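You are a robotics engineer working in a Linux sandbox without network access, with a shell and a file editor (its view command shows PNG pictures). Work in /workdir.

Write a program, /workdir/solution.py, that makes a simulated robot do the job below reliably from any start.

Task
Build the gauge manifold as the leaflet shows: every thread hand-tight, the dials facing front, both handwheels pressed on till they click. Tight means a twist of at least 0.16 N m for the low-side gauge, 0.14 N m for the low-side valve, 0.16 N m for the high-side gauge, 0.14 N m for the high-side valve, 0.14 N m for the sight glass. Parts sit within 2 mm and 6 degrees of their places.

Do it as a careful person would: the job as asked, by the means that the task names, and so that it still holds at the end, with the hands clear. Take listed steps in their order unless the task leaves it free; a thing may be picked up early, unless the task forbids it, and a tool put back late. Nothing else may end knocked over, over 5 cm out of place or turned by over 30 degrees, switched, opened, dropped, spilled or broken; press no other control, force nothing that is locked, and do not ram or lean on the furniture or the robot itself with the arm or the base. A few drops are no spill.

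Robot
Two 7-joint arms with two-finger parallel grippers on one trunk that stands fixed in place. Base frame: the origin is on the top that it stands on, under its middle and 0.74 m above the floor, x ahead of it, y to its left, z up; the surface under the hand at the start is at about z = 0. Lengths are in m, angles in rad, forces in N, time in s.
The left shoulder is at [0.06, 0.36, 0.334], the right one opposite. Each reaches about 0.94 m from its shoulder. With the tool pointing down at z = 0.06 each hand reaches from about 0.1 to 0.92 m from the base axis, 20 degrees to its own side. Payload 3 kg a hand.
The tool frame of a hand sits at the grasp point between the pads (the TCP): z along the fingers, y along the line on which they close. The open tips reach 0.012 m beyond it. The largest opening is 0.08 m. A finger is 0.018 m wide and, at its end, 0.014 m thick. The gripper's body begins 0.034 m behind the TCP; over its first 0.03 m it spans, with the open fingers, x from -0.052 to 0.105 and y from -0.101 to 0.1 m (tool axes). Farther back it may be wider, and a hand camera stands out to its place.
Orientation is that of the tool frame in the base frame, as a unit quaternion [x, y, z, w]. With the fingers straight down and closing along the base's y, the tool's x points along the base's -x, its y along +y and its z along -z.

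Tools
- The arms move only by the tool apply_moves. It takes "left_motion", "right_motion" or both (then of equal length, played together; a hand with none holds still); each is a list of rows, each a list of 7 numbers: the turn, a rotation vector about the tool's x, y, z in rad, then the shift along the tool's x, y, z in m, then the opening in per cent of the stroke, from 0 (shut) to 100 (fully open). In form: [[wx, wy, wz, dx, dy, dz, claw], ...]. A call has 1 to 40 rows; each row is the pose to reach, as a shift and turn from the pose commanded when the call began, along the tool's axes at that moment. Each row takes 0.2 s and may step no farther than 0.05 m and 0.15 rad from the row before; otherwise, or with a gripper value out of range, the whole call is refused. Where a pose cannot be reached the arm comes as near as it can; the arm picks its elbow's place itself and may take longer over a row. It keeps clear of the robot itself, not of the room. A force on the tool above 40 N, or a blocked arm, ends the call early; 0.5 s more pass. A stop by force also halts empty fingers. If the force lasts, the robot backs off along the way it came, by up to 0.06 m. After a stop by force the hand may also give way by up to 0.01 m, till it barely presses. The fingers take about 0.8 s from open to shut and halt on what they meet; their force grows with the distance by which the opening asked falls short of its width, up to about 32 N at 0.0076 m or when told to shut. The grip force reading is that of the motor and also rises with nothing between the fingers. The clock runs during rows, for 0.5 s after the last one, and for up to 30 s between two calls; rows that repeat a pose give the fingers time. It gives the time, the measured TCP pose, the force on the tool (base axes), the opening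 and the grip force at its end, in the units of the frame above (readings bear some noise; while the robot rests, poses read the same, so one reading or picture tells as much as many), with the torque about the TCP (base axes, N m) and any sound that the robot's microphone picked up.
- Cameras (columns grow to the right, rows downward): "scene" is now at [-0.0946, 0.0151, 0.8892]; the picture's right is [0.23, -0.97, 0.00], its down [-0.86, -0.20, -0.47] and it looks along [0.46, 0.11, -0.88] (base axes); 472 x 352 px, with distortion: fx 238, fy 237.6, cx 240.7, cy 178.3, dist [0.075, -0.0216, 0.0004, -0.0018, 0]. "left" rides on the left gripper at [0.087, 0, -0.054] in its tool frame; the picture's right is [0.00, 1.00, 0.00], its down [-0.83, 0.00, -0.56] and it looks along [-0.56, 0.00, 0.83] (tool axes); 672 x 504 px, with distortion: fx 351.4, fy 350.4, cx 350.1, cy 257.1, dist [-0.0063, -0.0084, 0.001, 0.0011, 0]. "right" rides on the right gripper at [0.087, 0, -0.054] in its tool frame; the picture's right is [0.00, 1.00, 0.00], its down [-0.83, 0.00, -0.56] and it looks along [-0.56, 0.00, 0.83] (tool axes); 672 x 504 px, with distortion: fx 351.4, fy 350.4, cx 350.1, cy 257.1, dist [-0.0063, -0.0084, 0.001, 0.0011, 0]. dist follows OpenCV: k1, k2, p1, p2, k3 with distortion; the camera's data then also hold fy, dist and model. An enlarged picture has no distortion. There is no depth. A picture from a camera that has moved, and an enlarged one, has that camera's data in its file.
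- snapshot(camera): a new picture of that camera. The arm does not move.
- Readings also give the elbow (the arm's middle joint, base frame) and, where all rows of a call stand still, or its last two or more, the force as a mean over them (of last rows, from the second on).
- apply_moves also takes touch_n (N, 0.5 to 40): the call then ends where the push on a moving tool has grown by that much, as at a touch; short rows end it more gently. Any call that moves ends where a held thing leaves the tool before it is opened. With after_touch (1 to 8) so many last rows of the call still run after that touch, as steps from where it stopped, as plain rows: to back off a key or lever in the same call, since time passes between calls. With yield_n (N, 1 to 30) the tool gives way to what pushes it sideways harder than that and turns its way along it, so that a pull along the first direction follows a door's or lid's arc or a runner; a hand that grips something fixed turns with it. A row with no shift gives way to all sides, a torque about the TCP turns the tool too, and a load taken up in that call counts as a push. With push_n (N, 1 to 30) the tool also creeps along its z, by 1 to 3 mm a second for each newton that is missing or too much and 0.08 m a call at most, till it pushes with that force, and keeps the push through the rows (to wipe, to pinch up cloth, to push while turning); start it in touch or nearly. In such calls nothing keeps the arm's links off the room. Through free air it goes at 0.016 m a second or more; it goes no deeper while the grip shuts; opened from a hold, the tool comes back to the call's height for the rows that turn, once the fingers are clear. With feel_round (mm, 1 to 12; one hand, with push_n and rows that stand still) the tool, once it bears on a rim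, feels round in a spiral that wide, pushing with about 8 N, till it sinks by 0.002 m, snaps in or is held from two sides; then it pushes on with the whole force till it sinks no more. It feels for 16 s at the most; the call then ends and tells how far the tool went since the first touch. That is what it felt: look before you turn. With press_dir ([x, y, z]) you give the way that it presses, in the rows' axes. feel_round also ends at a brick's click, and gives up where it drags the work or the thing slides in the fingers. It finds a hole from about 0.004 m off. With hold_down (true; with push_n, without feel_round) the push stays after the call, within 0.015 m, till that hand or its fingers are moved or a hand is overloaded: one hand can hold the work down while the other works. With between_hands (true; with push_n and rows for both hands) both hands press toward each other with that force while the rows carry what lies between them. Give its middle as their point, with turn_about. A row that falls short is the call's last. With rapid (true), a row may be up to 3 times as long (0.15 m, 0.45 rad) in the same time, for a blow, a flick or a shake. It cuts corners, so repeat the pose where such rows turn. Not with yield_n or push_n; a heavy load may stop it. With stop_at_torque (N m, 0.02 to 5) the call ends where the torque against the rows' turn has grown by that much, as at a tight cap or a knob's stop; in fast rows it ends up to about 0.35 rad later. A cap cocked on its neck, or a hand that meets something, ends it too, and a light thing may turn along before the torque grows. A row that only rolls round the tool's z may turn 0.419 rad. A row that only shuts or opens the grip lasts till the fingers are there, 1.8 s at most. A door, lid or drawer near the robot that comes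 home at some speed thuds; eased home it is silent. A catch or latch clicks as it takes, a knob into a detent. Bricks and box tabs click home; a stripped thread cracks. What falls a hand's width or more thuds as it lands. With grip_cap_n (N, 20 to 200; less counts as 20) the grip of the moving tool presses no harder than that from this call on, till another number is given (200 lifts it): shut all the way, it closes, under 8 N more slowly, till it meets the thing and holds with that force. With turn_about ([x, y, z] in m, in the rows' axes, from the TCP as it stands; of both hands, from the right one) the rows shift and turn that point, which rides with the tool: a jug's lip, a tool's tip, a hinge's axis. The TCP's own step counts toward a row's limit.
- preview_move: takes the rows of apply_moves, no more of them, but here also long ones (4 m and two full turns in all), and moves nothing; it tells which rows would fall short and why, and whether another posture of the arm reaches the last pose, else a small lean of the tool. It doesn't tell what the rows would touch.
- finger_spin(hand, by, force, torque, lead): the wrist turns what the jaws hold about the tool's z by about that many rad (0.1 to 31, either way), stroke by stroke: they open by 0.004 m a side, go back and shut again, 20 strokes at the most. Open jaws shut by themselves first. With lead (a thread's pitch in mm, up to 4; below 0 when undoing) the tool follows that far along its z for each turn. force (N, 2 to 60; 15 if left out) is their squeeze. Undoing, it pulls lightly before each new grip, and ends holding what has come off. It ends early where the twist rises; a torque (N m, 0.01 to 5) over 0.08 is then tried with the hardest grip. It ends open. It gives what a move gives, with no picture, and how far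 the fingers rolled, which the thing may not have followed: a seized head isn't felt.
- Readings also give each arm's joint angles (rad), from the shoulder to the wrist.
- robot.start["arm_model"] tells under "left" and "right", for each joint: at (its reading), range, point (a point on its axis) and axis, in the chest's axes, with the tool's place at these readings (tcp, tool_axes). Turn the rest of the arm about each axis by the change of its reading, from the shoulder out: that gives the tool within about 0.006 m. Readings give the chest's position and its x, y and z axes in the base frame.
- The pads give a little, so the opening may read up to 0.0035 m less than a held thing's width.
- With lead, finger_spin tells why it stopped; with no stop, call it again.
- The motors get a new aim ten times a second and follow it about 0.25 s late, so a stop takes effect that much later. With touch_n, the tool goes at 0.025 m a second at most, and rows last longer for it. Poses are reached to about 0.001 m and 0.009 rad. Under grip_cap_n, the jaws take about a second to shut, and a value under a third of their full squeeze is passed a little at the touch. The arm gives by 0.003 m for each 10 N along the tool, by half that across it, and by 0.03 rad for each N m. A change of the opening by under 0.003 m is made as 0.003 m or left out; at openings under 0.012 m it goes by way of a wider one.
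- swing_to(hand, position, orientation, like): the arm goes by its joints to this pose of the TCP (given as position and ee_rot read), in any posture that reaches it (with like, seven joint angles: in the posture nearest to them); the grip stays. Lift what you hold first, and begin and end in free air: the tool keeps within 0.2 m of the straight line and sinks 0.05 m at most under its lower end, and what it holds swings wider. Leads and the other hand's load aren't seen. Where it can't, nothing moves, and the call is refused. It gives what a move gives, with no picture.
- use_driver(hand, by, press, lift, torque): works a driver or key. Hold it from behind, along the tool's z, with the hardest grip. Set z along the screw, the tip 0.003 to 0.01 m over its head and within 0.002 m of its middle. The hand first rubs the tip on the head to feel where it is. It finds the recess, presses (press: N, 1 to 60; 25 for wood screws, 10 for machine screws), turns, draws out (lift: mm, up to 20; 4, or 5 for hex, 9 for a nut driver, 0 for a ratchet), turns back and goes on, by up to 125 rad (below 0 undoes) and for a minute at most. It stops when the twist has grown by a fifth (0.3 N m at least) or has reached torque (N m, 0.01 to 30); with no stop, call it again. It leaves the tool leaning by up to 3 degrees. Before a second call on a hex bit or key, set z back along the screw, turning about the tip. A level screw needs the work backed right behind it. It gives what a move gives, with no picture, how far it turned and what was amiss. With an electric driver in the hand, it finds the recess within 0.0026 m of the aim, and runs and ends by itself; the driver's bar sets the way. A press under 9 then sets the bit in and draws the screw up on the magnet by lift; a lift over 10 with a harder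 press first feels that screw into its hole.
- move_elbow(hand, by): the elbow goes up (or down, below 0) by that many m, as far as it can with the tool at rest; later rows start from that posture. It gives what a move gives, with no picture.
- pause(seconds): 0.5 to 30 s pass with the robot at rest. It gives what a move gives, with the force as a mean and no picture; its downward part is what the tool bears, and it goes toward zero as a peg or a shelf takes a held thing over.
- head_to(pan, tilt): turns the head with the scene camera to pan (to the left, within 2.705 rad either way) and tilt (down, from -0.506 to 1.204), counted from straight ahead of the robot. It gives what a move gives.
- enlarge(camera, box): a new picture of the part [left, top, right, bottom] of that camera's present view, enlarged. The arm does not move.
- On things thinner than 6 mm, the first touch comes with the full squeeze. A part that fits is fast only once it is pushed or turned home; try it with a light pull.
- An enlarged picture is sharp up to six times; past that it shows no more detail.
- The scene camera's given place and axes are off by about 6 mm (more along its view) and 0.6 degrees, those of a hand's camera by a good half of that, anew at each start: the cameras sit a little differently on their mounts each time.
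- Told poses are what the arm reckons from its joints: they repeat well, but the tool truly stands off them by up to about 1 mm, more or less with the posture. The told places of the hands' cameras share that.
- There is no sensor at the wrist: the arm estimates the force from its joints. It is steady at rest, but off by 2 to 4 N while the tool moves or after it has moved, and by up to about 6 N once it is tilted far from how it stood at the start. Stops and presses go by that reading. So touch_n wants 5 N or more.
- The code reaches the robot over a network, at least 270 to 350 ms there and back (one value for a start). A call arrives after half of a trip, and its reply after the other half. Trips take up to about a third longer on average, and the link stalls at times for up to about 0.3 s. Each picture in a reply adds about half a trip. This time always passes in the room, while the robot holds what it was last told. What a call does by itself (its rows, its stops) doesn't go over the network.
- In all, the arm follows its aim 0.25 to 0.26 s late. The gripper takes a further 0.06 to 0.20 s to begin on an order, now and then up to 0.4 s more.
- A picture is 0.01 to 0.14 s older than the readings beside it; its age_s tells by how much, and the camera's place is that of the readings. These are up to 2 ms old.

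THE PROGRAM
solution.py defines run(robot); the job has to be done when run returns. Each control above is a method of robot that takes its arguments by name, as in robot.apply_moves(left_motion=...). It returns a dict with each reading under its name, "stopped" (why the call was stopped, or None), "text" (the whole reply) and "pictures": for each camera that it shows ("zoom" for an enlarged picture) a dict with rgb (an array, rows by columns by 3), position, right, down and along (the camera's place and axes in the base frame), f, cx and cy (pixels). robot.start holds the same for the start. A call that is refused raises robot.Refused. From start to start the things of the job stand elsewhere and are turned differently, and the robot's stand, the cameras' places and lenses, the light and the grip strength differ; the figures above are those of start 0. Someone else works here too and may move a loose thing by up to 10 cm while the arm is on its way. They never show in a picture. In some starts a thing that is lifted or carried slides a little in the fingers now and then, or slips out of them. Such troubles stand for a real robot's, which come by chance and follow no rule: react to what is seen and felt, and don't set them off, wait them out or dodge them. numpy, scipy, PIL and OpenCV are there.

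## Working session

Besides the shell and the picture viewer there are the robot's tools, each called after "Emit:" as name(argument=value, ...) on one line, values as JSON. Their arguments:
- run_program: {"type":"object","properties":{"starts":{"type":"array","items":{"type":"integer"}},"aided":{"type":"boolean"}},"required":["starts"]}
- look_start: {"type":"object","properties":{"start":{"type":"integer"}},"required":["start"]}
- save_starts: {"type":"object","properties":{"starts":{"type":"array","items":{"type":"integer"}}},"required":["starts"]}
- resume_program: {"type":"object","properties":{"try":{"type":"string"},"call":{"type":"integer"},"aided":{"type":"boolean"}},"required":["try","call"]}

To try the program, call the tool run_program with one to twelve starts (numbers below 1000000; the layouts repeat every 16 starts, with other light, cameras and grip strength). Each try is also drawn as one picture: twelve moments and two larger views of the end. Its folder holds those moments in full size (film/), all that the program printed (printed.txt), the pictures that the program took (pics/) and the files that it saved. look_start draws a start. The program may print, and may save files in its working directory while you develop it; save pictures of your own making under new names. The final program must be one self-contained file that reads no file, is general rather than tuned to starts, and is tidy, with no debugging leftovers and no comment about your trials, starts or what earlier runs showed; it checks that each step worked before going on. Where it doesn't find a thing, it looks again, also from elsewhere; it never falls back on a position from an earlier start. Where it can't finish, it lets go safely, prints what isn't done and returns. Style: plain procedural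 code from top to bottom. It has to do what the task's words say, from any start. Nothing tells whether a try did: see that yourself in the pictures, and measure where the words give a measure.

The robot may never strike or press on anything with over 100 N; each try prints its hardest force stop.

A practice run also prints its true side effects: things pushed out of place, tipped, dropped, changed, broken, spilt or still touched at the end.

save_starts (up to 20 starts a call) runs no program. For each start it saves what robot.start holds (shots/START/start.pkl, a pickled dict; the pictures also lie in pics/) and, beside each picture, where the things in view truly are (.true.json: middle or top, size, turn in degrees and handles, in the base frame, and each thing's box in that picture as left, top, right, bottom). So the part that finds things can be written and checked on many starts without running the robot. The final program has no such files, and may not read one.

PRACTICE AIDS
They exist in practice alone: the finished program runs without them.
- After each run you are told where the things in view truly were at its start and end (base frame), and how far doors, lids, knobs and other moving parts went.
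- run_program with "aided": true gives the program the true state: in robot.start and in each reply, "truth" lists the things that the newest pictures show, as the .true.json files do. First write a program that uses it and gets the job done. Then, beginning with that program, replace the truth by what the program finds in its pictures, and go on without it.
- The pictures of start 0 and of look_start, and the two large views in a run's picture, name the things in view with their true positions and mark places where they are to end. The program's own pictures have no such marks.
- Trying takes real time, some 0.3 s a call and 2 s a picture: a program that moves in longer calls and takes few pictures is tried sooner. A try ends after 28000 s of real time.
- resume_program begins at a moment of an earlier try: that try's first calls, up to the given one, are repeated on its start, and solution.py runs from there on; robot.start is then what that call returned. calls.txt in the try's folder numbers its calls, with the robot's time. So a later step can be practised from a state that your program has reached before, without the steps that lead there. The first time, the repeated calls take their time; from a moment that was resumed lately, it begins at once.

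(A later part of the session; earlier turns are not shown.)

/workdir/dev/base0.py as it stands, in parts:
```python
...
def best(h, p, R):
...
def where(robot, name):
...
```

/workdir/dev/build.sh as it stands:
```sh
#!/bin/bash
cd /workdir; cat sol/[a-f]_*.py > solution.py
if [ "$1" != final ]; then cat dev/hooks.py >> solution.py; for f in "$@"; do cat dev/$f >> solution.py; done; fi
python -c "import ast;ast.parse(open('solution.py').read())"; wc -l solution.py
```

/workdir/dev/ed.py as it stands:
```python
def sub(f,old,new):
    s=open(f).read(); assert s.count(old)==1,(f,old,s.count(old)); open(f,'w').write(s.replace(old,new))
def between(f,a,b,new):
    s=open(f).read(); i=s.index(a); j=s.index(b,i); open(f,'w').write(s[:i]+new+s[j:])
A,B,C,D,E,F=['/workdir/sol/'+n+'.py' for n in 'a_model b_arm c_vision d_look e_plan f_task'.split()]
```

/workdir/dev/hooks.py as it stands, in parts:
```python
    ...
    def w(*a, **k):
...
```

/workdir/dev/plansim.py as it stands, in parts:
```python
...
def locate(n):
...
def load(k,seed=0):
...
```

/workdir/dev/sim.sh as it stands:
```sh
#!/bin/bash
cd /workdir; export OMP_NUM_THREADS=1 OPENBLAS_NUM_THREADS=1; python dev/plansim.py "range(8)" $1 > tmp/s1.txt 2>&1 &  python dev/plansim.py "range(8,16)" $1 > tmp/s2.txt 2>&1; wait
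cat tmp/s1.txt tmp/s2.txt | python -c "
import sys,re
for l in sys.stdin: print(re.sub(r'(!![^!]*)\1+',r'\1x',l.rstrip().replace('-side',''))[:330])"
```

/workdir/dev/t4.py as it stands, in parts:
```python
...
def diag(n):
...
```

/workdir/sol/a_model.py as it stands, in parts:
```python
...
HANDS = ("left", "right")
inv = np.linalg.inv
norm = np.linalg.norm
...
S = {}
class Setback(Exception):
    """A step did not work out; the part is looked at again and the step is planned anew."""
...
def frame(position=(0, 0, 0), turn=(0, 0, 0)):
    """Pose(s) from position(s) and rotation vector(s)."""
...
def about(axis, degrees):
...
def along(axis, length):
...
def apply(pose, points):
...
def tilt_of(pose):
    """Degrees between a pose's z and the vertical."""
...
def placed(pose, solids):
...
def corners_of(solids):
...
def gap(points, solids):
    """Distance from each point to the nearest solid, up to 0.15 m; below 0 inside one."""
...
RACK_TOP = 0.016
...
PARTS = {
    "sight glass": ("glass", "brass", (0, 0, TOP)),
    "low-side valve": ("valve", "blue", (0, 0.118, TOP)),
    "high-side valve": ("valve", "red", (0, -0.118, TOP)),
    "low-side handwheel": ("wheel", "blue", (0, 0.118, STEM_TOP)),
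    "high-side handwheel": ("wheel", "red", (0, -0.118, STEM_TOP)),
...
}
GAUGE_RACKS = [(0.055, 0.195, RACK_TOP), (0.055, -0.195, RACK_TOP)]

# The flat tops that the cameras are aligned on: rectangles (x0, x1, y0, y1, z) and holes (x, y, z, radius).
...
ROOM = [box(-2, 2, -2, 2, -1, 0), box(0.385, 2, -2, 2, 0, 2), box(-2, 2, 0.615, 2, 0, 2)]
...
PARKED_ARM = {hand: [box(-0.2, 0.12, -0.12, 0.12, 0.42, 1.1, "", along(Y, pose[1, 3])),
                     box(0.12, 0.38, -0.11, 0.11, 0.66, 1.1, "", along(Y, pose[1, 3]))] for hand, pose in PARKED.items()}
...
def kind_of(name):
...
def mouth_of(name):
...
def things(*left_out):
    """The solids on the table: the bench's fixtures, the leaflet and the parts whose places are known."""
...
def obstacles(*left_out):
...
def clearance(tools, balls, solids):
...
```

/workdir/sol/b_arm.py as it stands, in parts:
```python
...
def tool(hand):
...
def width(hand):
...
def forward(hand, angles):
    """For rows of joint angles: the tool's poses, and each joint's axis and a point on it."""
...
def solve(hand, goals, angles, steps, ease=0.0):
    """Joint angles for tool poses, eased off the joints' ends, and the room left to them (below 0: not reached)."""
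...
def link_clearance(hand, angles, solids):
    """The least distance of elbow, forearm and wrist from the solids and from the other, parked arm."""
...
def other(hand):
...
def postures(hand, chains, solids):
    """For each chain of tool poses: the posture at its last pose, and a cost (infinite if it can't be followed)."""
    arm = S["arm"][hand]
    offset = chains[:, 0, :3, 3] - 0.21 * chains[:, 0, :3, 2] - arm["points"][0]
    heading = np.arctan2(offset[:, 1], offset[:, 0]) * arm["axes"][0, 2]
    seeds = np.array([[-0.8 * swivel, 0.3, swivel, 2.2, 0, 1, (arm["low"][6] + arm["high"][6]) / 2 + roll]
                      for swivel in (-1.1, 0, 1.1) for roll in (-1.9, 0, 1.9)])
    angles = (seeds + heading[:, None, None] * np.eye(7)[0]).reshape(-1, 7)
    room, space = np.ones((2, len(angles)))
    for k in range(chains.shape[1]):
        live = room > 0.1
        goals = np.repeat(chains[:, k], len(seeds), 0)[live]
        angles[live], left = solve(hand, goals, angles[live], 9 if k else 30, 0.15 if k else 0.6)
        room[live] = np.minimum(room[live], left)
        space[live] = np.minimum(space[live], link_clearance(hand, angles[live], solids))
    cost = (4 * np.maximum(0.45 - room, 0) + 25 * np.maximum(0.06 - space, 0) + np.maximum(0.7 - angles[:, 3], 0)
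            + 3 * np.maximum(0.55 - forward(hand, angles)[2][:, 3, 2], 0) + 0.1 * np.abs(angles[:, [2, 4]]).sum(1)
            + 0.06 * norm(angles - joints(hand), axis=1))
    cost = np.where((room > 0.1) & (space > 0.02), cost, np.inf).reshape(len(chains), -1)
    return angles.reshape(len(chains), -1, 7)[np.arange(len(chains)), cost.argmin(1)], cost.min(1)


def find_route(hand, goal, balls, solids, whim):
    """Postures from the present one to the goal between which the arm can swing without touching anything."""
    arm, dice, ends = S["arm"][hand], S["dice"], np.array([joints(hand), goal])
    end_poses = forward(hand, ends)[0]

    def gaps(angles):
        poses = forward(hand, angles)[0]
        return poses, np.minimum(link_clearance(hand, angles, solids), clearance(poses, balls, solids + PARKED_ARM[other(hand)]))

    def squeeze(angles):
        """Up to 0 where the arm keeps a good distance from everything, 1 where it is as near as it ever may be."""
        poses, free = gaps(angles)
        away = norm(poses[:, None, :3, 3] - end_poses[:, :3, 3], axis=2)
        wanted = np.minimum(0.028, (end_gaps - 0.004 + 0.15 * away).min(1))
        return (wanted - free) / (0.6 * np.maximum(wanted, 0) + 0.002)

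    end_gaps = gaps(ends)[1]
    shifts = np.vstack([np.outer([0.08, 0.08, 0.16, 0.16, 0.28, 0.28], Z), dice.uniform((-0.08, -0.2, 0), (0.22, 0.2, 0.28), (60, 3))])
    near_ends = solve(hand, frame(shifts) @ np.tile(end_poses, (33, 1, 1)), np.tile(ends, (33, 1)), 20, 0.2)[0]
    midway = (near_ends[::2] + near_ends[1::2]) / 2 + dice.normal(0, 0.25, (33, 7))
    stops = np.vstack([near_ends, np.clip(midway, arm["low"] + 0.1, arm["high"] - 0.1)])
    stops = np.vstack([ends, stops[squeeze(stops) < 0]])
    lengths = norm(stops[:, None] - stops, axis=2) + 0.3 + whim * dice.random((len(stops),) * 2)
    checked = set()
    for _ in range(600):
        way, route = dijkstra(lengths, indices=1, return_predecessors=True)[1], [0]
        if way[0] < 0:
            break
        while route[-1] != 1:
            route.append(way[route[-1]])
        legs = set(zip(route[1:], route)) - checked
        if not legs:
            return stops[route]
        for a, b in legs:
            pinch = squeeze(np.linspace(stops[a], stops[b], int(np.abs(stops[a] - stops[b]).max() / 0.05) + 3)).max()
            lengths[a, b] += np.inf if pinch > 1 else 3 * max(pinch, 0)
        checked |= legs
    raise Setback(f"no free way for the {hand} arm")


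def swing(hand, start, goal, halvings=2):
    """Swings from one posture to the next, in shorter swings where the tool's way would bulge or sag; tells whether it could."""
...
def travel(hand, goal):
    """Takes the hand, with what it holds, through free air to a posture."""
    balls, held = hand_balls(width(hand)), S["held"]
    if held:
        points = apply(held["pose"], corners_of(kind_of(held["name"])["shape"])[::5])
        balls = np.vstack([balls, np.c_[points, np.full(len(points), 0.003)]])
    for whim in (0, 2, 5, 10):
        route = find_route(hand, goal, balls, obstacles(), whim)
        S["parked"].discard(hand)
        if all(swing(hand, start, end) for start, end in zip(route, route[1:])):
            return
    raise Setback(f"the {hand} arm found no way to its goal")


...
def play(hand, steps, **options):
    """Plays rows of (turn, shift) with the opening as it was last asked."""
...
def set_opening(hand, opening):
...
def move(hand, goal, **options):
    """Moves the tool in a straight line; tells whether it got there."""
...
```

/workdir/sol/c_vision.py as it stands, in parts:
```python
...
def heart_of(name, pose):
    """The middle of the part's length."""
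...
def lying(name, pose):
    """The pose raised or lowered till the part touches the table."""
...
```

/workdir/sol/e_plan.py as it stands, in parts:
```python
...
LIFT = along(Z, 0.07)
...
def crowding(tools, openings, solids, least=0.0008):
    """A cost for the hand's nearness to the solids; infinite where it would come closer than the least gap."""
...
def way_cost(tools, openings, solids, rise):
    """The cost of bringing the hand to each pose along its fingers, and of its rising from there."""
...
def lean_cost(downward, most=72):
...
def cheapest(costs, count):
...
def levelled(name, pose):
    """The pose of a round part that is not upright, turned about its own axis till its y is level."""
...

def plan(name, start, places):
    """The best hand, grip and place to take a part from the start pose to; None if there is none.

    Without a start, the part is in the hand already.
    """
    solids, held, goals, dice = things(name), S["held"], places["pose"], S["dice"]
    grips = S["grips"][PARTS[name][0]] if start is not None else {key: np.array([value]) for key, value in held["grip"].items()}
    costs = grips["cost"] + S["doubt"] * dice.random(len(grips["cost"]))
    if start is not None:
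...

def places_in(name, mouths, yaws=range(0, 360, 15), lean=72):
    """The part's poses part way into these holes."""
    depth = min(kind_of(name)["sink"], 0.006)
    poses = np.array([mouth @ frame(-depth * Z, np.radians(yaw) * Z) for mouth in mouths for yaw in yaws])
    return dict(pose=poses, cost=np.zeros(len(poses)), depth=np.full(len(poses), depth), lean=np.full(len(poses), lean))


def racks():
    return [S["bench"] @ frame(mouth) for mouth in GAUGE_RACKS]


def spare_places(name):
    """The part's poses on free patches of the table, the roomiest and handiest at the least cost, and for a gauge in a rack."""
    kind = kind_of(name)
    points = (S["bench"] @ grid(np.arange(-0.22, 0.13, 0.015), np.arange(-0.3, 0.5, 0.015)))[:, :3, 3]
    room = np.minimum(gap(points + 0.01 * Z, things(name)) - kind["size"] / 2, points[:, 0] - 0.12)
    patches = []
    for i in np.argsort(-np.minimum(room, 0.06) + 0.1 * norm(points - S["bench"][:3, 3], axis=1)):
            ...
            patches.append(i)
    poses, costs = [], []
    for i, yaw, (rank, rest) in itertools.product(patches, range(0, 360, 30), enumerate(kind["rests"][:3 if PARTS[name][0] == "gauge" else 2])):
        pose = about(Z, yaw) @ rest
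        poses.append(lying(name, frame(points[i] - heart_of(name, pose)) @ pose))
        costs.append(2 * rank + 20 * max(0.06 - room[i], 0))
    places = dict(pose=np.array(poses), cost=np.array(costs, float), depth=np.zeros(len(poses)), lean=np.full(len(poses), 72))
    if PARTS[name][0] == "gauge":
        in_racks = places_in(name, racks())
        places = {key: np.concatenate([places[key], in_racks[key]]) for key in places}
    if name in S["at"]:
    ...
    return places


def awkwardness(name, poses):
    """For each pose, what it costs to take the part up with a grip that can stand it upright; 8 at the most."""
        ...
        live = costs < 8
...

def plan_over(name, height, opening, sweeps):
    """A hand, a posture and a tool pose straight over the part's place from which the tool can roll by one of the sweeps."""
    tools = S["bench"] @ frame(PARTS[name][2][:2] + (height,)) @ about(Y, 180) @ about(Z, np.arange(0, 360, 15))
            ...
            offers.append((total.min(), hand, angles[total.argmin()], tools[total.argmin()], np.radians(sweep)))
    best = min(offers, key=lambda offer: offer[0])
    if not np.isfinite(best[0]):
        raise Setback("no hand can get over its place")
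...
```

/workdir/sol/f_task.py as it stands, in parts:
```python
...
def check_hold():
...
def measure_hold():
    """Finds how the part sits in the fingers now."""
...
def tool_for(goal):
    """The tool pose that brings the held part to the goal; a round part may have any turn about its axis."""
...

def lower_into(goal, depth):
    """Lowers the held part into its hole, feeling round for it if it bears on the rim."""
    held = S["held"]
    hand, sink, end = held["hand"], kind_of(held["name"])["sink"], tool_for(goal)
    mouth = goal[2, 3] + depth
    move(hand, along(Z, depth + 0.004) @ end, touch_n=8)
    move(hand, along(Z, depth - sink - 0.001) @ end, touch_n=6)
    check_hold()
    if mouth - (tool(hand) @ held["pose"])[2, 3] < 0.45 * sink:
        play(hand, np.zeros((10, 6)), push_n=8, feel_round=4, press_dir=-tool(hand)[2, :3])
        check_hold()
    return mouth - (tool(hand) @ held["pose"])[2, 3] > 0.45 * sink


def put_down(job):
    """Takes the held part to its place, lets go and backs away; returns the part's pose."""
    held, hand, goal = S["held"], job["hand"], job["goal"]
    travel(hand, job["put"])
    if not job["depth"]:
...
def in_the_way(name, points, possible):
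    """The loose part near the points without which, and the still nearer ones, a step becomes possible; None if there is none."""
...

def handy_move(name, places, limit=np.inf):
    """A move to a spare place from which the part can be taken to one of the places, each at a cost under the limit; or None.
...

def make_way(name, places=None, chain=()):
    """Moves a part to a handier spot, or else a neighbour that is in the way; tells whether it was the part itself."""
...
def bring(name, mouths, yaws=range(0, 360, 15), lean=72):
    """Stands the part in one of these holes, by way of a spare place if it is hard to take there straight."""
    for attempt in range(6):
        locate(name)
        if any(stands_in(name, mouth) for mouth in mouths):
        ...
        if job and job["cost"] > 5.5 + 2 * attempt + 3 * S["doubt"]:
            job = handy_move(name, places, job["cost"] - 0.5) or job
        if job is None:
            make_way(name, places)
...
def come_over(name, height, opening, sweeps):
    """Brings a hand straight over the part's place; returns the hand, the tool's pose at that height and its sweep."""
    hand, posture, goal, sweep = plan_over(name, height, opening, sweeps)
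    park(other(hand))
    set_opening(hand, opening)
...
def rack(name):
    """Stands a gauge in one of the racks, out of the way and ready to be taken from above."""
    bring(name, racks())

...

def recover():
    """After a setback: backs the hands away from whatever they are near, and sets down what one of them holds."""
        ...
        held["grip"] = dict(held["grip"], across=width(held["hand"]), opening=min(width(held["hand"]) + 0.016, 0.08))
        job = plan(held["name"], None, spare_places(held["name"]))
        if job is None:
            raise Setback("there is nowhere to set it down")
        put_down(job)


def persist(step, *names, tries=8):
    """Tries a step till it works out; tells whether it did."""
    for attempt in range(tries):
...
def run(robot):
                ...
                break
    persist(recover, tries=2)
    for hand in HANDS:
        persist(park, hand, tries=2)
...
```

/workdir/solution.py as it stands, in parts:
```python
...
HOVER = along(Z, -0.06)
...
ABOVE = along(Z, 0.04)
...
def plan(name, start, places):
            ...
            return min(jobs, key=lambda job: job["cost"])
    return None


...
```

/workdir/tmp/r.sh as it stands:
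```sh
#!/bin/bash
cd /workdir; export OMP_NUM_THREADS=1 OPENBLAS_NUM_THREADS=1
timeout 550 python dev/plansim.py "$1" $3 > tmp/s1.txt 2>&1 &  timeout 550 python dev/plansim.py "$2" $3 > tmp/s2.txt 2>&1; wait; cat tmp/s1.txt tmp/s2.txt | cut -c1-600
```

```bash
cd /workdir; cat > dev/t8.py <<'E'
import sys; ks=eval(sys.argv[1]); del sys.argv[1:]
exec(open('/workdir/dev/t4.py').read())
for k in ks:
    loc=load(*k) if isinstance(k,tuple) else load(k); pr('==',k,list(loc)[:6])
    if 'stops' in loc:
        h=loc['hand']; pr(h,loc['ends'],'gaps',loc['end_gaps'],'\n',loc['end_poses'][:,:3,3],loc['end_poses'][:,:3,2], 'held',S['held'] and S['held']['name'], len(loc['stops']), len(loc['checked']))
        L=loc['lengths']; pr('inf edges of start',np.isinf(L[:,0]).sum(),np.isinf(L[0]).sum(),'goal',np.isinf(L[1]).sum(),np.isinf(L[:,1]).sum())
        ps=loc['end_poses']; pr(clearance(ps,loc['balls'],loc['solids']),clearance(ps,loc['balls'],PARKED_ARM[other(h)]),link_clearance(h,loc['ends'],loc['solids']))
    else:
        n=loc['name']; diag(n); j=plan(n,S['at'][n],spare_places(n)); pr(j and (j['hand'],j['cost'],j['goal'][:3,3]))
E
OMP_NUM_THREADS=1 timeout 500 python dev/t8.py "[9,0,11]"
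```

```text
== 9 ['hand', 'goal', 'balls', 'solids', 'whim', 'arm']
left [[ 0.805   0.409   0.6278  2.44   -0.5372  0.2575 -0.1352]
 [ 0.9798  0.6745 -1.1637  2.6724  1.0453  0.5927  1.4843]] gaps [0.04  0.037] 
 [[ 0.074  -0.147   0.0884]
 [ 0.3781  0.5361  0.0584]] [[-0.0761 -0.1561 -0.9848]
 [-0.1504  0.0868 -0.9848]] held high-side valve 32 245
inf edges of start 11 0 goal 23 0
[0.04  0.037] [0.098 0.098] [0.0635 0.069 ]
== 0 ['hand', 'goal', 'balls', 'solids', 'whim', 'arm']
left [[ 1.2485  1.0176 -1.2986  2.5841  0.8175  0.8846  1.6178]
 [ 0.7077  0.28    0.1384  2.5084  2.0132  0.8627  0.7423]] gaps [0.067  0.0231] 
 [[ 0.3899  0.5252  0.0891]
 [ 0.3112 -0.0689  0.1138]] [[-0.383   0.3214 -0.866 ]
 [-0.171  -0.866  -0.4698]] held low-side gauge 33 301
inf edges of start 19 0 goal 15 0
[0.067  0.0231] [0.098 0.098] [0.08   0.0764]
== 11 ['hand', 'goal', 'balls', 'solids', 'whim', 'arm']
left [[-0.1791 -0.7075  0.0404  1.7674  0.03    2.081  -0.1338]
 [ 1.9404  0.3328 -0.9259  2.6378 -2.3986 -0.3965 -2.8028]] gaps [0.08  0.047] 
 [[0.3    0.38   0.68  ]
 [0.1585 0.105  0.0785]] [[ 0. -0. -1.]
 [-0. -0. -1.]] held None 65 668
inf edges of start 32 0 goal 33 0
[0.098 0.047] [0.098 0.098] [0.08 0.08]
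```

```bash
cd /workdir; cat > tmp/e.py <<'E'
exec(open('/workdir/dev/ed.py').read())
between(B,'    midway = (near_ends[::2]','    lengths = norm(stops','''    midway = near_ends[::2] + dice.uniform(0.2, 0.8, (33, 1)) * (near_ends[1::2] - near_ends[::2])
    aloft = forward(hand, midway)[0]
    aloft[:, :3, 3] = np.clip(aloft[:, :3, 3], dice.uniform((0.25, -0.3, 0.25), (0.4, -0.1, 0.45), (33, 3)), (0.45, 0.4, 0.7))
    stops = np.vstack([near_ends, midway + dice.normal(0, 0.25, (33, 7)), solve(hand, aloft, midway, 20, 0.4)[0]])
    stops = np.clip(stops, arm["low"] + 0.05, arm["high"] - 0.05)
    stops = np.vstack([ends, stops[squeeze(stops) < 0]])
''')
sub(B,'''        if way[0] < 0:
            break
''','''        if way[0] < 0:
            break
''')
sub(B,'''    raise Setback(f"no free way for the {hand} arm")
''','''    return None
''')
sub(B,'''between which the arm can swing without touching anything."""''','''between which the arm can swing without touching anything; or None."""''')
sub(B,'''        S["parked"].discard(hand)
        if all(swing(hand, start, end) for start, end in zip(route, route[1:])):
            return
''','''        if route is not None:
            S["parked"].discard(hand)
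            if all(swing(hand, start, end) for start, end in zip(route, route[1:])):
                return
''')
E
python tmp/e.py; cat > dev/t10.py <<'E'
import sys; del sys.argv[1:]
exec(open('/workdir/dev/t4.py').read())
for k in (9,0,11):
    loc=load(k)
    for i in range(4):
        t=time.time(); r=find_route(loc['hand'],loc['goal'],loc['balls'],loc['solids'],0)
        pr(k,None if r is None else (len(r), norm(np.diff(r,axis=0),axis=1).sum().round(1), forward(loc['hand'],r)[0][:,:3,3].round(2).tolist()),round(time.time()-t,1))
E
mkdir -p tmp/keep; cp tmp/fail*.pkl tmp/keep; OMP_NUM_THREADS=1 timeout 500 python dev/t10.py
```

```text
9 (5, np.float64(5.2), [[0.07, -0.15, 0.09], [0.41, -0.16, 0.35], [0.42, 0.33, 0.29], [0.34, 0.56, 0.08], [0.38, 0.54, 0.06]]) 0.8
9 (4, np.float64(4.6), [[0.07, -0.15, 0.09], [0.3, 0.1, 0.3], [0.37, 0.39, 0.12], [0.38, 0.54, 0.06]]) 0.4
9 (4, np.float64(5.1), [[0.07, -0.15, 0.09], [0.33, -0.05, 0.22], [0.4, 0.4, 0.29], [0.38, 0.54, 0.06]]) 0.9
9 (4, np.float64(4.9), [[0.07, -0.15, 0.09], [0.4, 0.27, 0.26], [0.38, 0.54, 0.14], [0.38, 0.54, 0.06]]) 0.6
0 (4, np.float64(5.2), [[0.39, 0.53, 0.09], [0.26, 0.47, 0.21], [0.36, 0.23, 0.26], [0.31, -0.07, 0.11]]) 2.4
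0 (5, np.float64(5.0), [[0.39, 0.53, 0.09], [0.42, 0.63, 0.27], [0.44, 0.36, 0.29], [0.42, 0.1, 0.38], [0.31, -0.07, 0.11]]) 1.5
0 (5, np.float64(4.9), [[0.39, 0.53, 0.09], [0.54, 0.47, 0.21], [0.43, 0.33, 0.31], [0.39, 0.04, 0.29], [0.31, -0.07, 0.11]]) 1.8
0 (5, np.float64(5.5), [[0.39, 0.53, 0.09], [0.39, 0.53, 0.25], [0.39, 0.31, 0.26], [0.39, -0.01, 0.24], [0.31, -0.07, 0.11]]) 2.7
11 (3, np.float64(5.3), [[0.3, 0.38, 0.68], [0.45, 0.4, 0.7], [0.16, 0.11, 0.08]]) 0.1
11 (3, np.float64(5.3), [[0.3, 0.38, 0.68], [0.45, -0.08, 0.48], [0.16, 0.11, 0.08]]) 0.1
11 (3, np.float64(5.2), [[0.3, 0.38, 0.68], [0.45, 0.33, 0.67], [0.16, 0.11, 0.08]]) 0.1
11 (3, np.float64(5.3), [[0.3, 0.38, 0.68], [0.45, 0.36, 0.64], [0.16, 0.11, 0.08]]) 0.0
```

```bash
cd /workdir; cat > tmp/e.py <<'E'
exec(open('/workdir/dev/ed.py').read())
sub(B,'''    checked = set()
''','''    lengths += 5 * forward(hand, stops)[0][:, 2, 3] * bool(S["held"])
    checked = set()
''')
sub(E,'costs.append(2 * rank + 20 * max(0.06 - room[i], 0))','costs.append(2 * rank + 20 * max(0.06 - room[i], 0) + 6 * max(norm(points[i] - S["bench"][:3, 3]) - 0.25, 0))')
between(E,'    best = min(offers, key=lambda offer: offer[0])','\n\n','''    best = min(offers, key=lambda offer: offer[0])
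    return best[1:] if np.isfinite(best[0]) else None''')
sub(E,'can roll by one of the sweeps."""','can roll by one of the sweeps; or None."""')
sub(F,'''    hand, posture, goal, sweep = plan_over(name, height, opening, sweeps)
''','''    offer = plan_over(name, height, opening, sweeps)
    if offer is None:
        neighbour = in_the_way(name, mouth_of(name)[None, :3, 3], lambda: plan_over(name, height, opening, sweeps))
        if neighbour:
            make_way(neighbour)
        raise Setback("no hand could get over its place")
    hand, posture, goal, sweep = offer
''')
between(F,'def lower_into(','def put_down(','''def lower_into(goal, depth):
    """Lowers the held part into its hole, feeling round for it if it bears on the rim; tells whether it went in."""
    held = S["held"]
    hand, sink, end = held["hand"], kind_of(held["name"])["sink"], tool_for(goal)

    def is_in():
        return (tool(hand) @ held["pose"])[2, 3] < goal[2, 3] + depth - 0.45 * sink

    move(hand, along(Z, depth + 0.004) @ end, touch_n=8)
    move(hand, along(Z, depth - sink - 0.001) @ end, touch_n=6)
    check_hold()
    if not is_in():
        play(hand, np.zeros((10, 6)), push_n=8, feel_round=4, press_dir=-tool(hand)[2, :3])
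    measure_hold()
    return is_in()


''')
sub(F,'for attempt in range(6):\n        locate(name)','for attempt in range(8):\n        locate(name)')
between(F,'        job = plan(held["name"], None, spare_places','def persist(','''        job = plan(held["name"], None, spare_places(held["name"]))
        if job is None:
            let_go()
        else:
            put_down(job)


''')
sub(F,'def recover():','''def let_go():
    """Lowers the held part straight down onto whatever is under it, and lets go."""
    held = S["held"]
    hand = held["hand"]
    move(hand, along(Z, -tool(hand)[2, 3]) @ tool(hand), touch_n=6)
    set_opening(hand, width(hand) + 0.016)
    S["held"] = None
    move(hand, LIFT @ tool(hand), touch_n=15)


def recover():''')
sub(F,'''    persist(recover, tries=2)
''','''    if not persist(recover, tries=3) and S["held"]:
        persist(let_go, tries=1)
''')
E
python tmp/e.py; tail -5 sol/e_plan.py; timeout 570 dev/sim.sh
```

```text
            offers.append((total.min(), hand, angles[total.argmin()], tools[total.argmin()], np.radians(sweep)))
    best = min(offers, key=lambda offer: offer[0])
    return best[1:] if np.isfinite(best[0]) else None


0 ok moves 13 155s: glass>M(2.8) Lvalve>table(3.8) !!low valve - no grip was found for the low valve xLvalve>table(9.2) Lvalve>M(7.8) Hvalve>M(3.0) Lwheel>M(1.7) Hwheel>M(1.1) Lgauge>table(6.6) Lgauge>rack(3.6) Lgauge>M(1.2) Hgauge>table(6.7) Hgauge>rack(4.4) Hgauge>M(0.7)
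1 ok moves 10 29s: glass>M(0.9) Lvalve>M(5.2) Hvalve>table(3.1) Hvalve>M(3.0) sw60 Lwheel>M(0.4) Hwheel>M(1.2) Lgauge>table(3.0) Lgauge>rack(2.0) Lgauge>M(1.2) Hgauge>M(0.4)
2 ok moves 9 25s: glass>M(1.0) Lvalve>M(3.0) Hvalve>M(4.3) sw60 Lwheel>M(1.2) Hwheel>M(0.5) Lgauge>table(3.3) Lgauge>rack(2.8) Lgauge>M(1.2) Hgauge>M(0.4)
3 ok moves 11 31s: glass>table(3.6) glass>M(1.1) Lvalve>table(4.0) Lvalve>M(3.1) sw60 Hvalve>table(5.8) Hvalve>M(2.8) Lwheel>M(1.2) Hwheel>M(0.4) Lgauge>M(0.3) Hgauge>rack(4.4) Hgauge>M(1.1)
4 ok moves 10 27s: glass>M(1.3) Lvalve>table(3.1) Lvalve>M(4.2) sw60 Hvalve>table(4.5) Hvalve>M(3.8) sw60 Lwheel>M(1.0) Hwheel>M(1.0) Lgauge>M(0.5) Hgauge>rack(0.2) Hgauge>M(0.2)
5 ok moves 12 33s: glass>M(1.3) Lvalve>table(6.6) Lvalve>M(3.0) Hvalve>table(5.2) Hvalve>M(3.2) Lwheel>M(1.0) Hwheel>M(0.6) Lgauge>table(3.4) Lgauge>rack(2.5) Lgauge>M(1.2) Hgauge>rack(5.4) Hgauge>M(0.9)
6 ok moves 10 28s: glass>M(0.9) Lvalve>table(2.7) Lvalve>M(4.8) sw60 Hvalve>table(3.3) Hvalve>M(3.8) sw60 Lwheel>M(1.8) Hwheel>M(0.4) Lgauge>rack(1.9) Lgauge>M(1.6) Hgauge>M(0.3)
7 ok moves 10 31s: glass>M(0.9) Lvalve>M(3.1) Hvalve>table(3.5) Hvalve>M(2.4) sw60 Lwheel>M(1.0) Hwheel>M(1.3) Lgauge>table(5.0) Lgauge>rack(2.0) Lgauge>M(0.9) Hgauge>M(0.2)
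8 ok moves 12 36s: glass>M(1.4) Lvalve>table(4.6) Lvalve>M(3.5) sw60 Lgauge>table(5.4) Hvalve>table(3.3) Hvalve>M(3.0) sw120 Lwheel>M(1.2) Hwheel>M(0.4) Lgauge>rack(1.6) Lgauge>M(0.5) Hgauge>rack(0.6) Hgauge>M(0.1)
9 FAIL moves 2 139s: glass>M(1.0) Lvalve>table(5.2) !!low valve - no grip was found for the low valve x!!Not done: low valve, high valve, low handwheel, high handwheel, low gauge, high gauge
10 ok moves 12 32s: glass>M(1.0) Lvalve>table(7.3) Lvalve>M(6.4) Hvalve>table(4.5) Hvalve>M(6.0) sw120 Lwheel>M(1.3) Hwheel>M(1.2) Lgauge>table(4.4) Lgauge>rack(3.1) Lgauge>M(0.9) Hgauge>rack(0.9) Hgauge>M(0.1)
11 FAIL moves 2 229s: glass>M(0.9) Lvalve>table(4.8) !!low valve - no grip was found for the low valve x!!Not done: low valve, high valve, low handwheel, high handwheel, low gauge, high gauge
12 ok moves 10 31s: glass>M(1.3) Lvalve>M(3.1) Hvalve>M(2.8) Lwheel>M(0.4) Hwheel>M(1.0) Lgauge>table(3.0) Lgauge>rack(3.6) Lgauge>M(1.0) Hgauge>rack(4.2) Hgauge>M(1.2)
13 ok moves 11 36s: glass>M(1.3) Lvalve>table(2.9) Lvalve>M(3.5) sw60 Hvalve>table(5.2) Hvalve>M(4.2) Lwheel>M(1.2) Hwheel>M(1.3) Lgauge>M(0.8) Hgauge>table(5.6) Hgauge>rack(3.1) Hgauge>M(1.0)
14 ok moves 10 40s: glass>M(1.0) Lgauge>rack(0.7) Lvalve>M(3.2) Hvalve>M(6.0) sw60 Lwheel>M(1.1) Hwheel>M(1.2) Lgauge>M(0.6) Hgauge>table(5.6) Hgauge>rack(3.6) Hgauge>M(0.9)
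15 ok moves 9 22s: glass>M(1.3) Lvalve>table(2.2) Lvalve>M(2.3) Hvalve>M(2.5) sw60 Lwheel>M(0.6) Hwheel>M(0.8) Lgauge>rack(4.6) Lgauge>M(0.9) Hgauge>M(0.2)
```

```bash
cd /workdir; cat > tmp/e.py <<'E'
exec(open('/workdir/dev/ed.py').read())
sub(A,'''GAUGE_RACKS = [(0.055, 0.195, RACK_TOP), (0.055, -0.195, RACK_TOP)]
''','''# Where the racks have holes for each kind of part.
RACK_HOLES = {"gauge": [(0.055, 0.195), (0.055, -0.195)], "valve": [(-0.02, 0.195), (-0.02, -0.195)], "glass": [(-0.08, -0.195)], "wheel": []}
''')
sub(E,'''def racks():
    return [S["bench"] @ frame(mouth) for mouth in GAUGE_RACKS]''','''def racks(name):
    return [S["bench"] @ frame((x, y, RACK_TOP)) for x, y in RACK_HOLES[PARTS[name][0]]]''')
sub(E,'''    if PARTS[name][0] == "gauge":
        in_racks = places_in(name, racks())
''','''    if racks(name):
        in_racks = places_in(name, racks(name))
''')
sub(E,'and for a gauge in a rack."""','and in the racks."""')
sub(F,'bring(name, racks())','bring(name, racks(name))')
E
python tmp/e.py; tmp/r.sh "[9,0,4]" "[11,10,14]"
```

```text
9 FAIL moves 2 131s: glass>M(1.0) Lvalve>table(5.2) !!low-side valve - no grip was found for the low-side valve !!low-side valve - no grip was found for the low-side valve !!low-side valve - no grip was found for the low-side valve !!Not done: low-side valve, high-side valve, low-side handwheel, high-side handwheel, low-side gauge, high-side gauge
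0 FAIL moves 2 177s: glass>M(2.8) Lvalve>table(3.8) !!low-side valve - no grip was found for the low-side valve !!low-side valve - no grip was found for the low-side valve !!low-side valve - no grip was found for the low-side valve !!Not done: low-side valve, high-side valve, low-side handwheel, high-side handwheel, low-side gauge, high-side gauge
4 ok moves 10 28s: glass>M(1.3) Lvalve>table(3.1) Lvalve>M(4.2) sw60 Hvalve>table(4.5) Hvalve>M(3.8) sw60 Lwheel>M(1.0) Hwheel>M(1.0) Lgauge>M(0.5) Hgauge>rack(0.2) Hgauge>M(0.2)
11 FAIL moves 2 216s: glass>M(0.9) Lvalve>table(4.8) !!low-side valve - no grip was found for the low-side valve !!low-side valve - no grip was found for the low-side valve !!low-side valve - no grip was found for the low-side valve !!Not done: low-side valve, high-side valve, low-side handwheel, high-side handwheel, low-side gauge, high-side gauge
10 ok moves 12 34s: glass>M(1.0) Lvalve>table(7.3) Lvalve>M(6.4) Hvalve>table(4.5) Hvalve>M(6.0) sw120 Lwheel>M(1.3) Hwheel>M(1.2) Lgauge>table(4.4) Lgauge>rack(3.1) Lgauge>M(0.9) Hgauge>rack(0.9) Hgauge>M(0.1)
14 ok moves 10 42s: glass>M(1.0) Lgauge>rack(0.6) Lvalve>M(3.3) Hvalve>M(6.0) sw60 Lwheel>M(1.1) Hwheel>M(1.2) Lgauge>M(0.7) Hgauge>table(5.6) Hgauge>rack(3.4) Hgauge>M(0.9)
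```

```bash
cd /workdir; cat > dev/t9.py <<'E'
import sys; del sys.argv[1:]
exec(open('/workdir/dev/t4.py').read())
loc=load(9); n='low-side valve'; S['doubt']=0
pr(S['bench'][:3,3], {k:heart_of(k,v).round(3).tolist() for k,v in S['at'].items()}, S['done'], S['at'][n][:3,2], (inv(S['bench'])@S['leaflet'])[:3,3])
g=S['grips']['valve']
ly=lying(n,about(Y,90)); picks=ly@g['pose']
ok=np.isfinite(crowding(picks,g['opening'],ROOM[:1])+lean_cost(-picks[:,2,2])+lean_cost(-g['pose'][:,2,2]))&~g['rough']&(np.abs(picks[:,2,1])<.01)&(g['opening']-g['across']>.01)
ids=np.where(ok)[0]; pr(len(ids))
for label,m in (('low hole',mouth_of(n)),('rack+',racks(n)[0]),('rack-',racks(n)[1])):
  pl=places_in(n,[m])['pose']; pr(label)
  for i in ids:
    ends=pl@g['pose'][i]; w=way_cost(ends,np.full(len(ends),g['opening'][i]),things(n),ABOVE); live=np.isfinite(w)
    s=f"  leanpick {180-tilt_of(picks[i]):.0f} put {180-tilt_of(ends[0]):.0f} cam@put {'up' if ends[0][2,0]>0 else 'dn'} tcp {g['pose'][i][:3,3].round(4)} gc {g['cost'][i]:.1f} tablecrowd {crowding(picks[i:i+1],g['opening'][i:i+1],ROOM[:1])[0]:.1f} free {live.sum()}"
    any_=False
    for h in HANDS:
        if live.any():
            e=postures(h,np.stack([ends[live],ends[live]@HOVER,ABOVE@ends[live]],1),obstacles())[1]; t=e+w[live]
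            if np.isfinite(t.min()): any_=True; s+=f" {h} n={np.isfinite(e).sum()} best {t.min():.1f} dir {ends[live][t.argmin()][:2,2].round(1)}"
    if any_: pr(s)
E
OMP_NUM_THREADS=1 timeout 500 python dev/t9.py
```

```text
[0.255 0.07  0.   ] {'high-side valve': [0.075, -0.145, 0.011], 'low-side handwheel': [0.118, 0.15, 0.008], 'high-side handwheel': [0.104, 0.0, 0.008], 'low-side gauge': [0.306, 0.232, 0.046], 'high-side gauge': [0.31, -0.125, 0.052], 'sight glass': [0.255, 0.07, 0.048], 'low-side valve': [0.365, 0.07, 0.011]} {'sight glass'} [-0.866  0.5    0.   ] [ 0.1767 -0.004   0.    ]
26
low hole
  leanpick 40 put 50 cam@put dn tcp [-0.0057  0.      0.0223] gc 0.1 tablecrowd 0.4 free 4 left n=2 best 1.2 dir [-0.4  0.7] right n=2 best 1.2 dir [-0.4  0.7]
  leanpick 50 put 40 cam@put dn tcp [-0.0048  0.      0.0232] gc 0.1 tablecrowd 1.3 free 5 left n=3 best 1.0 dir [-0.3  0.6] right n=3 best 0.6 dir [-0.3  0.6]
  leanpick 30 put 60 cam@put up tcp [-0.0065  0.      0.0213] gc 0.1 tablecrowd 1.1 free 5 left n=2 best 2.4 dir [-0.4  0.7] right n=2 best 1.8 dir [0.8 0.2]
  leanpick 30 put 60 cam@put up tcp [-0.0065  0.      0.0293] gc 1.5 tablecrowd 1.1 free 5 left n=2 best 1.4 dir [-0.4  0.7] right n=2 best 1.1 dir [0.8 0.2]
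rack+
rack-
  leanpick 50 put 40 cam@put dn tcp [-0.0048  0.      0.0232] gc 0.1 tablecrowd 1.3 free 6 left n=2 best 3.2 dir [ 0.3 -0.6] right n=2 best 2.5 dir [ 0.3 -0.6]
```

```bash
cd /workdir; cat >> dev/t9.py <<'E'
st=levelled(n,S['at'][n]); pr(st)
pk=st@g['pose'][ids]; w=way_cost(pk,g['opening'][ids],things(n),LIFT)
for h in HANDS:
    e=postures(h,np.stack([pk,LIFT@pk,pk@HOVER],1),obstacles())[1]; e1=postures(h,pk[:,None],obstacles())[1]
    for k,i in enumerate(ids):
        if np.isfinite(w[k]): pr(h,f"leanpick {180-tilt_of(pk[k]):.0f} cam@pick {'up' if pk[k][2,0]>0 else 'dn'} tcp {g['pose'][i][:3,3].round(4)} way {w[k]:.1f} post {e[k]:.1f} single {e1[k]:.1f}")
E
OMP_NUM_THREADS=1 timeout 500 python dev/t9.py | tail -n +11
```

```text
[[-0.     -0.5    -0.866   0.3832]
 [ 0.     -0.866   0.5     0.0595]
 [-1.      0.      0.      0.011 ]
 [ 0.      0.      0.      1.    ]]
left leanpick 20 cam@pick up tcp [-0.0038  0.      0.0189] way 0.2 post 0.5 single 0.5
left leanpick 20 cam@pick up tcp [-0.007   0.      0.0201] way 0.1 post 0.4 single 0.5
left leanpick 30 cam@pick up tcp [-0.0065  0.      0.0212] way 0.4 post 1.3 single 1.0
left leanpick 20 cam@pick up tcp [-0.0038  0.      0.0109] way 0.2 post 0.4 single 0.4
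left leanpick 20 cam@pick up tcp [-0.007   0.      0.0121] way 0.1 post 0.4 single 0.4
left leanpick 30 cam@pick up tcp [-0.0065  0.      0.0132] way 0.1 post 1.2 single 0.9
left leanpick 40 cam@pick up tcp [-0.0057  0.      0.0143] way 1.6 post 2.3 single 2.3
left leanpick 20 cam@pick up tcp [-0.0038  0.      0.0269] way 0.3 post 0.5 single 0.6
left leanpick 20 cam@pick up tcp [-0.007   0.      0.0281] way 0.2 post 0.5 single 0.5
left leanpick 30 cam@pick up tcp [-0.0065  0.      0.0292] way 1.3 post 1.4 single 1.0
left leanpick 20 cam@pick up tcp [-0.0038  0.     -0.0019] way 0.2 post 0.4 single 0.4
left leanpick 20 cam@pick up tcp [-0.007   0.     -0.0007] way 0.1 post 0.4 single 0.4
right leanpick 20 cam@pick up tcp [-0.0038  0.      0.0189] way 0.2 post 0.2 single 0.2
right leanpick 20 cam@pick up tcp [-0.007   0.      0.0201] way 0.1 post 0.1 single 0.1
right leanpick 30 cam@pick up tcp [-0.0065  0.      0.0212] way 0.4 post 0.6 single 0.6
right leanpick 20 cam@pick up tcp [-0.0038  0.      0.0109] way 0.2 post 0.1 single 0.1
right leanpick 20 cam@pick up tcp [-0.007   0.      0.0121] way 0.1 post 0.1 single 0.1
right leanpick 30 cam@pick up tcp [-0.0065  0.      0.0132] way 0.1 post 0.5 single 0.5
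right leanpick 40 cam@pick up tcp [-0.0057  0.      0.0143] way 1.6 post 1.0 single 1.0
right leanpick 20 cam@pick up tcp [-0.0038  0.      0.0269] way 0.3 post 0.2 single 0.2
right leanpick 20 cam@pick up tcp [-0.007   0.      0.0281] way 0.2 post 0.2 single 0.2
right leanpick 30 cam@pick up tcp [-0.0065  0.      0.0292] way 1.3 post 0.6 single 0.6
right leanpick 20 cam@pick up tcp [-0.0038  0.     -0.0019] way 0.2 post 0.1 single 0.1
right leanpick 20 cam@pick up tcp [-0.007   0.     -0.0007] way 0.1 post 0.1 single 0.1
```

View /workdir/shots/9/pics/000_scene.png

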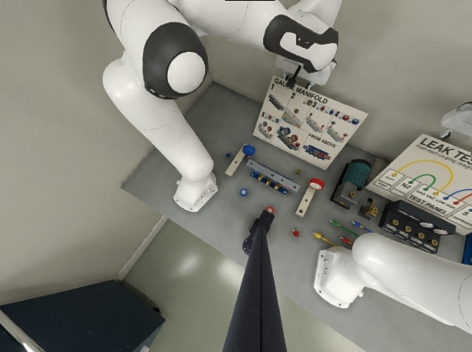

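```bash
cd /workdir; cp -r sol tmp/sol_bak1; cat > tmp/e.py <<'E'
exec(open('/workdir/dev/ed.py').read())
between(E,'def plan(name','def places_in(','''def chosen(table, which):
    return {key: column[which] for key, column in table.items()}


def place_costs(name, grips, places):
    """For each grip and place: the place's own cost and that of the hand's lean there."""
    goals = places["pose"]
    loose = [solid for part, pose in S["at"].items() if part != name and part not in S["done"] for solid in placed(pose, kind_of(part)["shape"])]
    taken = gap(apply(goals, corners_of(kind_of(name)["shape"])), loose).min(1) < 0.002
    costs = lean_cost(-grips["pose"][:, :3, 2] @ goals[:, 2, :3].T, places["lean"]) + places["cost"] + S["doubt"] * S["dice"].random(len(goals))
    return np.where(taken | np.outer(grips["rough"], places["square"]), np.inf, costs)


def try_reach(name, hand, grips, poses, costs, count, rise):
    """Tries the cheapest pairs of a grip and a pose of the part: their grips, poses, whole costs and postures."""
    g, p = cheapest(costs + 2 * S["dice"].random(costs.shape), 12 * count)
    tools = poses[p] @ grips["pose"][g]
    totals = costs[g, p] + way_cost(tools, grips["opening"][g], things(name), rise)
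    best = cheapest(totals + S["dice"].random(len(totals)), count)[0]
    ends = (tools[best] @ HOVER, rise @ tools[best])
    angles, extra = postures(hand, np.stack((tools[best],) + (ends[::-1] if rise is LIFT else ends), 1), obstacles())
    return g[best], p[best], totals[best] + extra, angles


def plan(name, start, places):
    """The best hand, grip and place to take a part from the start pose to; None if there is none.

    Without a start, the part is in the hand already.
    """
    held, goals, dice = S["held"], places["pose"], S["dice"]
    grips = S["grips"][PARTS[name][0]] if start is not None else {key: np.array([value]) for key, value in held["grip"].items()}
    costs = grips["cost"] + S["doubt"] * dice.random(len(grips["cost"]))
    if start is not None:
        picks = levelled(name, start) @ grips["pose"]
        costs += lean_cost(-picks[:, 2, 2])
        live = np.isfinite(costs)
        costs[live] += way_cost(picks[live], grips["opening"][live], things(name), LIFT)
        live = np.isfinite(costs)
        grips, picks, costs = chosen(grips, live), picks[live], costs[live]
    costs = costs[:, None] + place_costs(name, grips, places)
    jobs, untried = [], costs.min(1)
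    for batch in range(7):
        some = cheapest(untried + batch * dice.random(len(untried)), 40)[0]
        untried[some] = np.inf
        for hand in HANDS if start is not None else [held["hand"]]:
            reach = norm(goals[:, :2, 3] - S["arm"][hand]["points"][0, :2], axis=1)
            total = costs[some] + 10 * np.maximum(np.abs(reach - 0.5) - 0.15, 0) + 0.5 * (hand in S["parked"]) + S["doubt"] * dice.random()
            if start is not None:
                pick_postures, extra = postures(hand, np.stack([picks[some], LIFT @ picks[some], picks[some] @ HOVER], 1), obstacles())
                total += extra[:, None]
            for g, p, cost, posture in zip(*try_reach(name, hand, chosen(grips, some), goals, total, 100, ABOVE)):
                jobs.append(dict(cost=cost, hand=hand, grip=chosen(grips, some[g]), pick=None if start is None else pick_postures[g],
                                 put=posture, goal=goals[p], depth=places["depth"][p]))
        if any(job["cost"] < places["cost"].min() + 3 + 2 * batch for job in jobs):
            break
    return min((job for job in jobs if np.isfinite(job["cost"])), key=lambda job: job["cost"], default=None)


def onward_costs(name, poses, places):
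    """For each of many poses, what it would cost to take the part from there to one of the places."""
    results = np.full(len(poses), np.inf)
    rests = np.unique(poses[:, 2].round(4), axis=0, return_inverse=True)[1].ravel()
    for rest in range(rests.max() + 1):
        these, grips = np.flatnonzero(rests == rest), S["grips"][PARTS[name][0]]
        picks = poses[these[0]] @ grips["pose"]
        costs = grips["cost"] + lean_cost(-picks[:, 2, 2]) + crowding(picks, grips["opening"], ROOM[:1])
        grips, costs = chosen(grips, np.isfinite(costs)), costs[np.isfinite(costs)]
        costs = costs[:, None] + place_costs(name, grips, places)
        for hand in HANDS:
            g, _, totals, _ = try_reach(name, hand, grips, places["pose"], costs, 200, ABOVE)
            order = np.argsort(totals)
            best = order[np.sort(np.unique(g[order], return_index=True)[1])[:5]]
            _, p, totals, _ = try_reach(name, hand, chosen(grips, g[best]), poses[these], np.tile(totals[best, None], len(these)), 300, LIFT)
            np.minimum.at(results, these[p], totals)
    return results


''')
between(E,'def awkwardness(','def plan_over(','')
sub(E,'depth=np.full(len(poses), depth), lean=np.full(len(poses), lean))','depth=np.full(len(poses), depth),\n                lean=np.full(len(poses), lean), square=np.full(len(poses), True))')
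between(E,'    poses, costs = [], []','    if racks(name)','''    rows = []
    for i, yaw, (rank, rest) in itertools.product(patches, range(0, 360, 30), enumerate(kind["rests"][:3 if PARTS[name][0] == "gauge" else 2])):
        pose = about(Z, yaw) @ rest
        cost = 2 * rank + 20 * max(0.06 - room[i], 0) + 6 * max(norm(points[i] - S["bench"][:3, 3]) - 0.25, 0)
        rows.append((lying(name, frame(points[i] - heart_of(name, pose)) @ pose), cost, 0, 72, rank > 0))
    places = dict(zip(("pose", "cost", "depth", "lean", "square"), map(np.array, zip(*rows))))
''')
between(F,'def handy_move(','def make_way(','''def handy_move(name, places, legs=3):
    """The first move of a way over spare places to one of the places, with the cost of the whole way; or None."""
    spots = spare_places(name)
    if places is None:
        return plan(name, S["at"][name], spots)
    for _ in range(legs - 1):
        places = dict(spots, cost=spots["cost"] + onward_costs(name, spots["pose"], places))
        job = plan(name, S["at"][name], places)
        if job:
            return job
    return None


''')
sub(F,'''            job = handy_move(name, places, job["cost"] - 0.5) or job
''','''            job = min(job, handy_move(name, places, 2) or job, key=lambda job: job["cost"])
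''')
sub(B,'''    cost = np.where((room > 0.1) & (space > 0.02), cost, np.inf).reshape(len(chains), -1)
    return angles.reshape(len(chains), -1, 7)[''','''    cost = np.where((room > 0.1) & (space > 0.02), cost, np.inf).reshape(-1, len(seeds))
    return angles.reshape(-1, len(seeds), 7)[''')
E
python tmp/e.py; tmp/r.sh "[9,0,4]" "[11,10,14]"
```

```text
9 ok moves 10 34s: glass>M(1.0) Lvalve>table(8.5) Lvalve>M(4.3) sw60 Hvalve>table(6.5) Hvalve>M(2.7) sw60 Lwheel>M(1.3) Hwheel>M(1.9) Lgauge>rack(1.1) Lgauge>M(0.3) Hgauge>M(1.0)
0 ok moves 11 39s: glass>M(2.6) Lvalve>table(7.0) Lvalve>M(4.3) Hvalve>M(3.0) Lwheel>M(1.7) Hwheel>M(1.1) Lgauge>rack(6.6) Lgauge>M(1.1) Hgauge>table(7.5) Hgauge>rack(3.5) Hgauge>M(1.3)
4 ok moves 10 32s: glass>M(1.2) Lvalve>table(5.6) Lvalve>M(3.9) sw60 Hvalve>table(6.9) Hvalve>M(4.3) sw60 Lwheel>M(1.0) Hwheel>M(1.1) Lgauge>M(0.5) Hgauge>rack(0.2) Hgauge>M(0.2)
11 ok moves 10 33s: glass>M(0.9) Lvalve>table(8.5) Lvalve>M(5.3) sw60 Hvalve>table(7.2) Hvalve>M(3.1) sw60 Lwheel>M(1.2) Hwheel>M(1.2) Lgauge>rack(1.6) Lgauge>M(0.3) Hgauge>M(0.6)
10 ok moves 12 41s: glass>M(0.9) Lvalve>table(9.9) Lvalve>M(3.6) Hvalve>table(6.4) Hvalve>M(2.7) sw120 Lwheel>M(1.3) Hwheel>M(1.2) Lgauge>table(5.2) Lgauge>rack(2.8) Lgauge>M(0.9) Hgauge>rack(0.9) Hgauge>M(0.1)
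14 ok moves 10 47s: glass>M(1.0) Lgauge>rack(0.6) Lvalve>M(3.3) Hvalve>M(6.0) sw60 Lwheel>M(1.1) Hwheel>M(1.2) Lgauge>M(0.7) Hgauge>table(6.4) Hgauge>rack(3.4) Hgauge>M(0.9)
```

```bash
cd /workdir; dev/build.sh; cat dev/pr.sh
```

```text
1510 solution.py
#!/bin/bash
# pr.sh RUN : shortened log
d=$(ls -d /workdir/runs/${1}* | tail -1); sed 's/the force on the tool changed by as much as was asked; the/touch/; s/the torque grew by the amount asked; the commanded pose is/torque/; s/apply_moves //; s/ cpu 0\.[0-9]//; s/-side//; s/ \[\] / /' $d/printed.txt | cut -c1-${2:-190}
```

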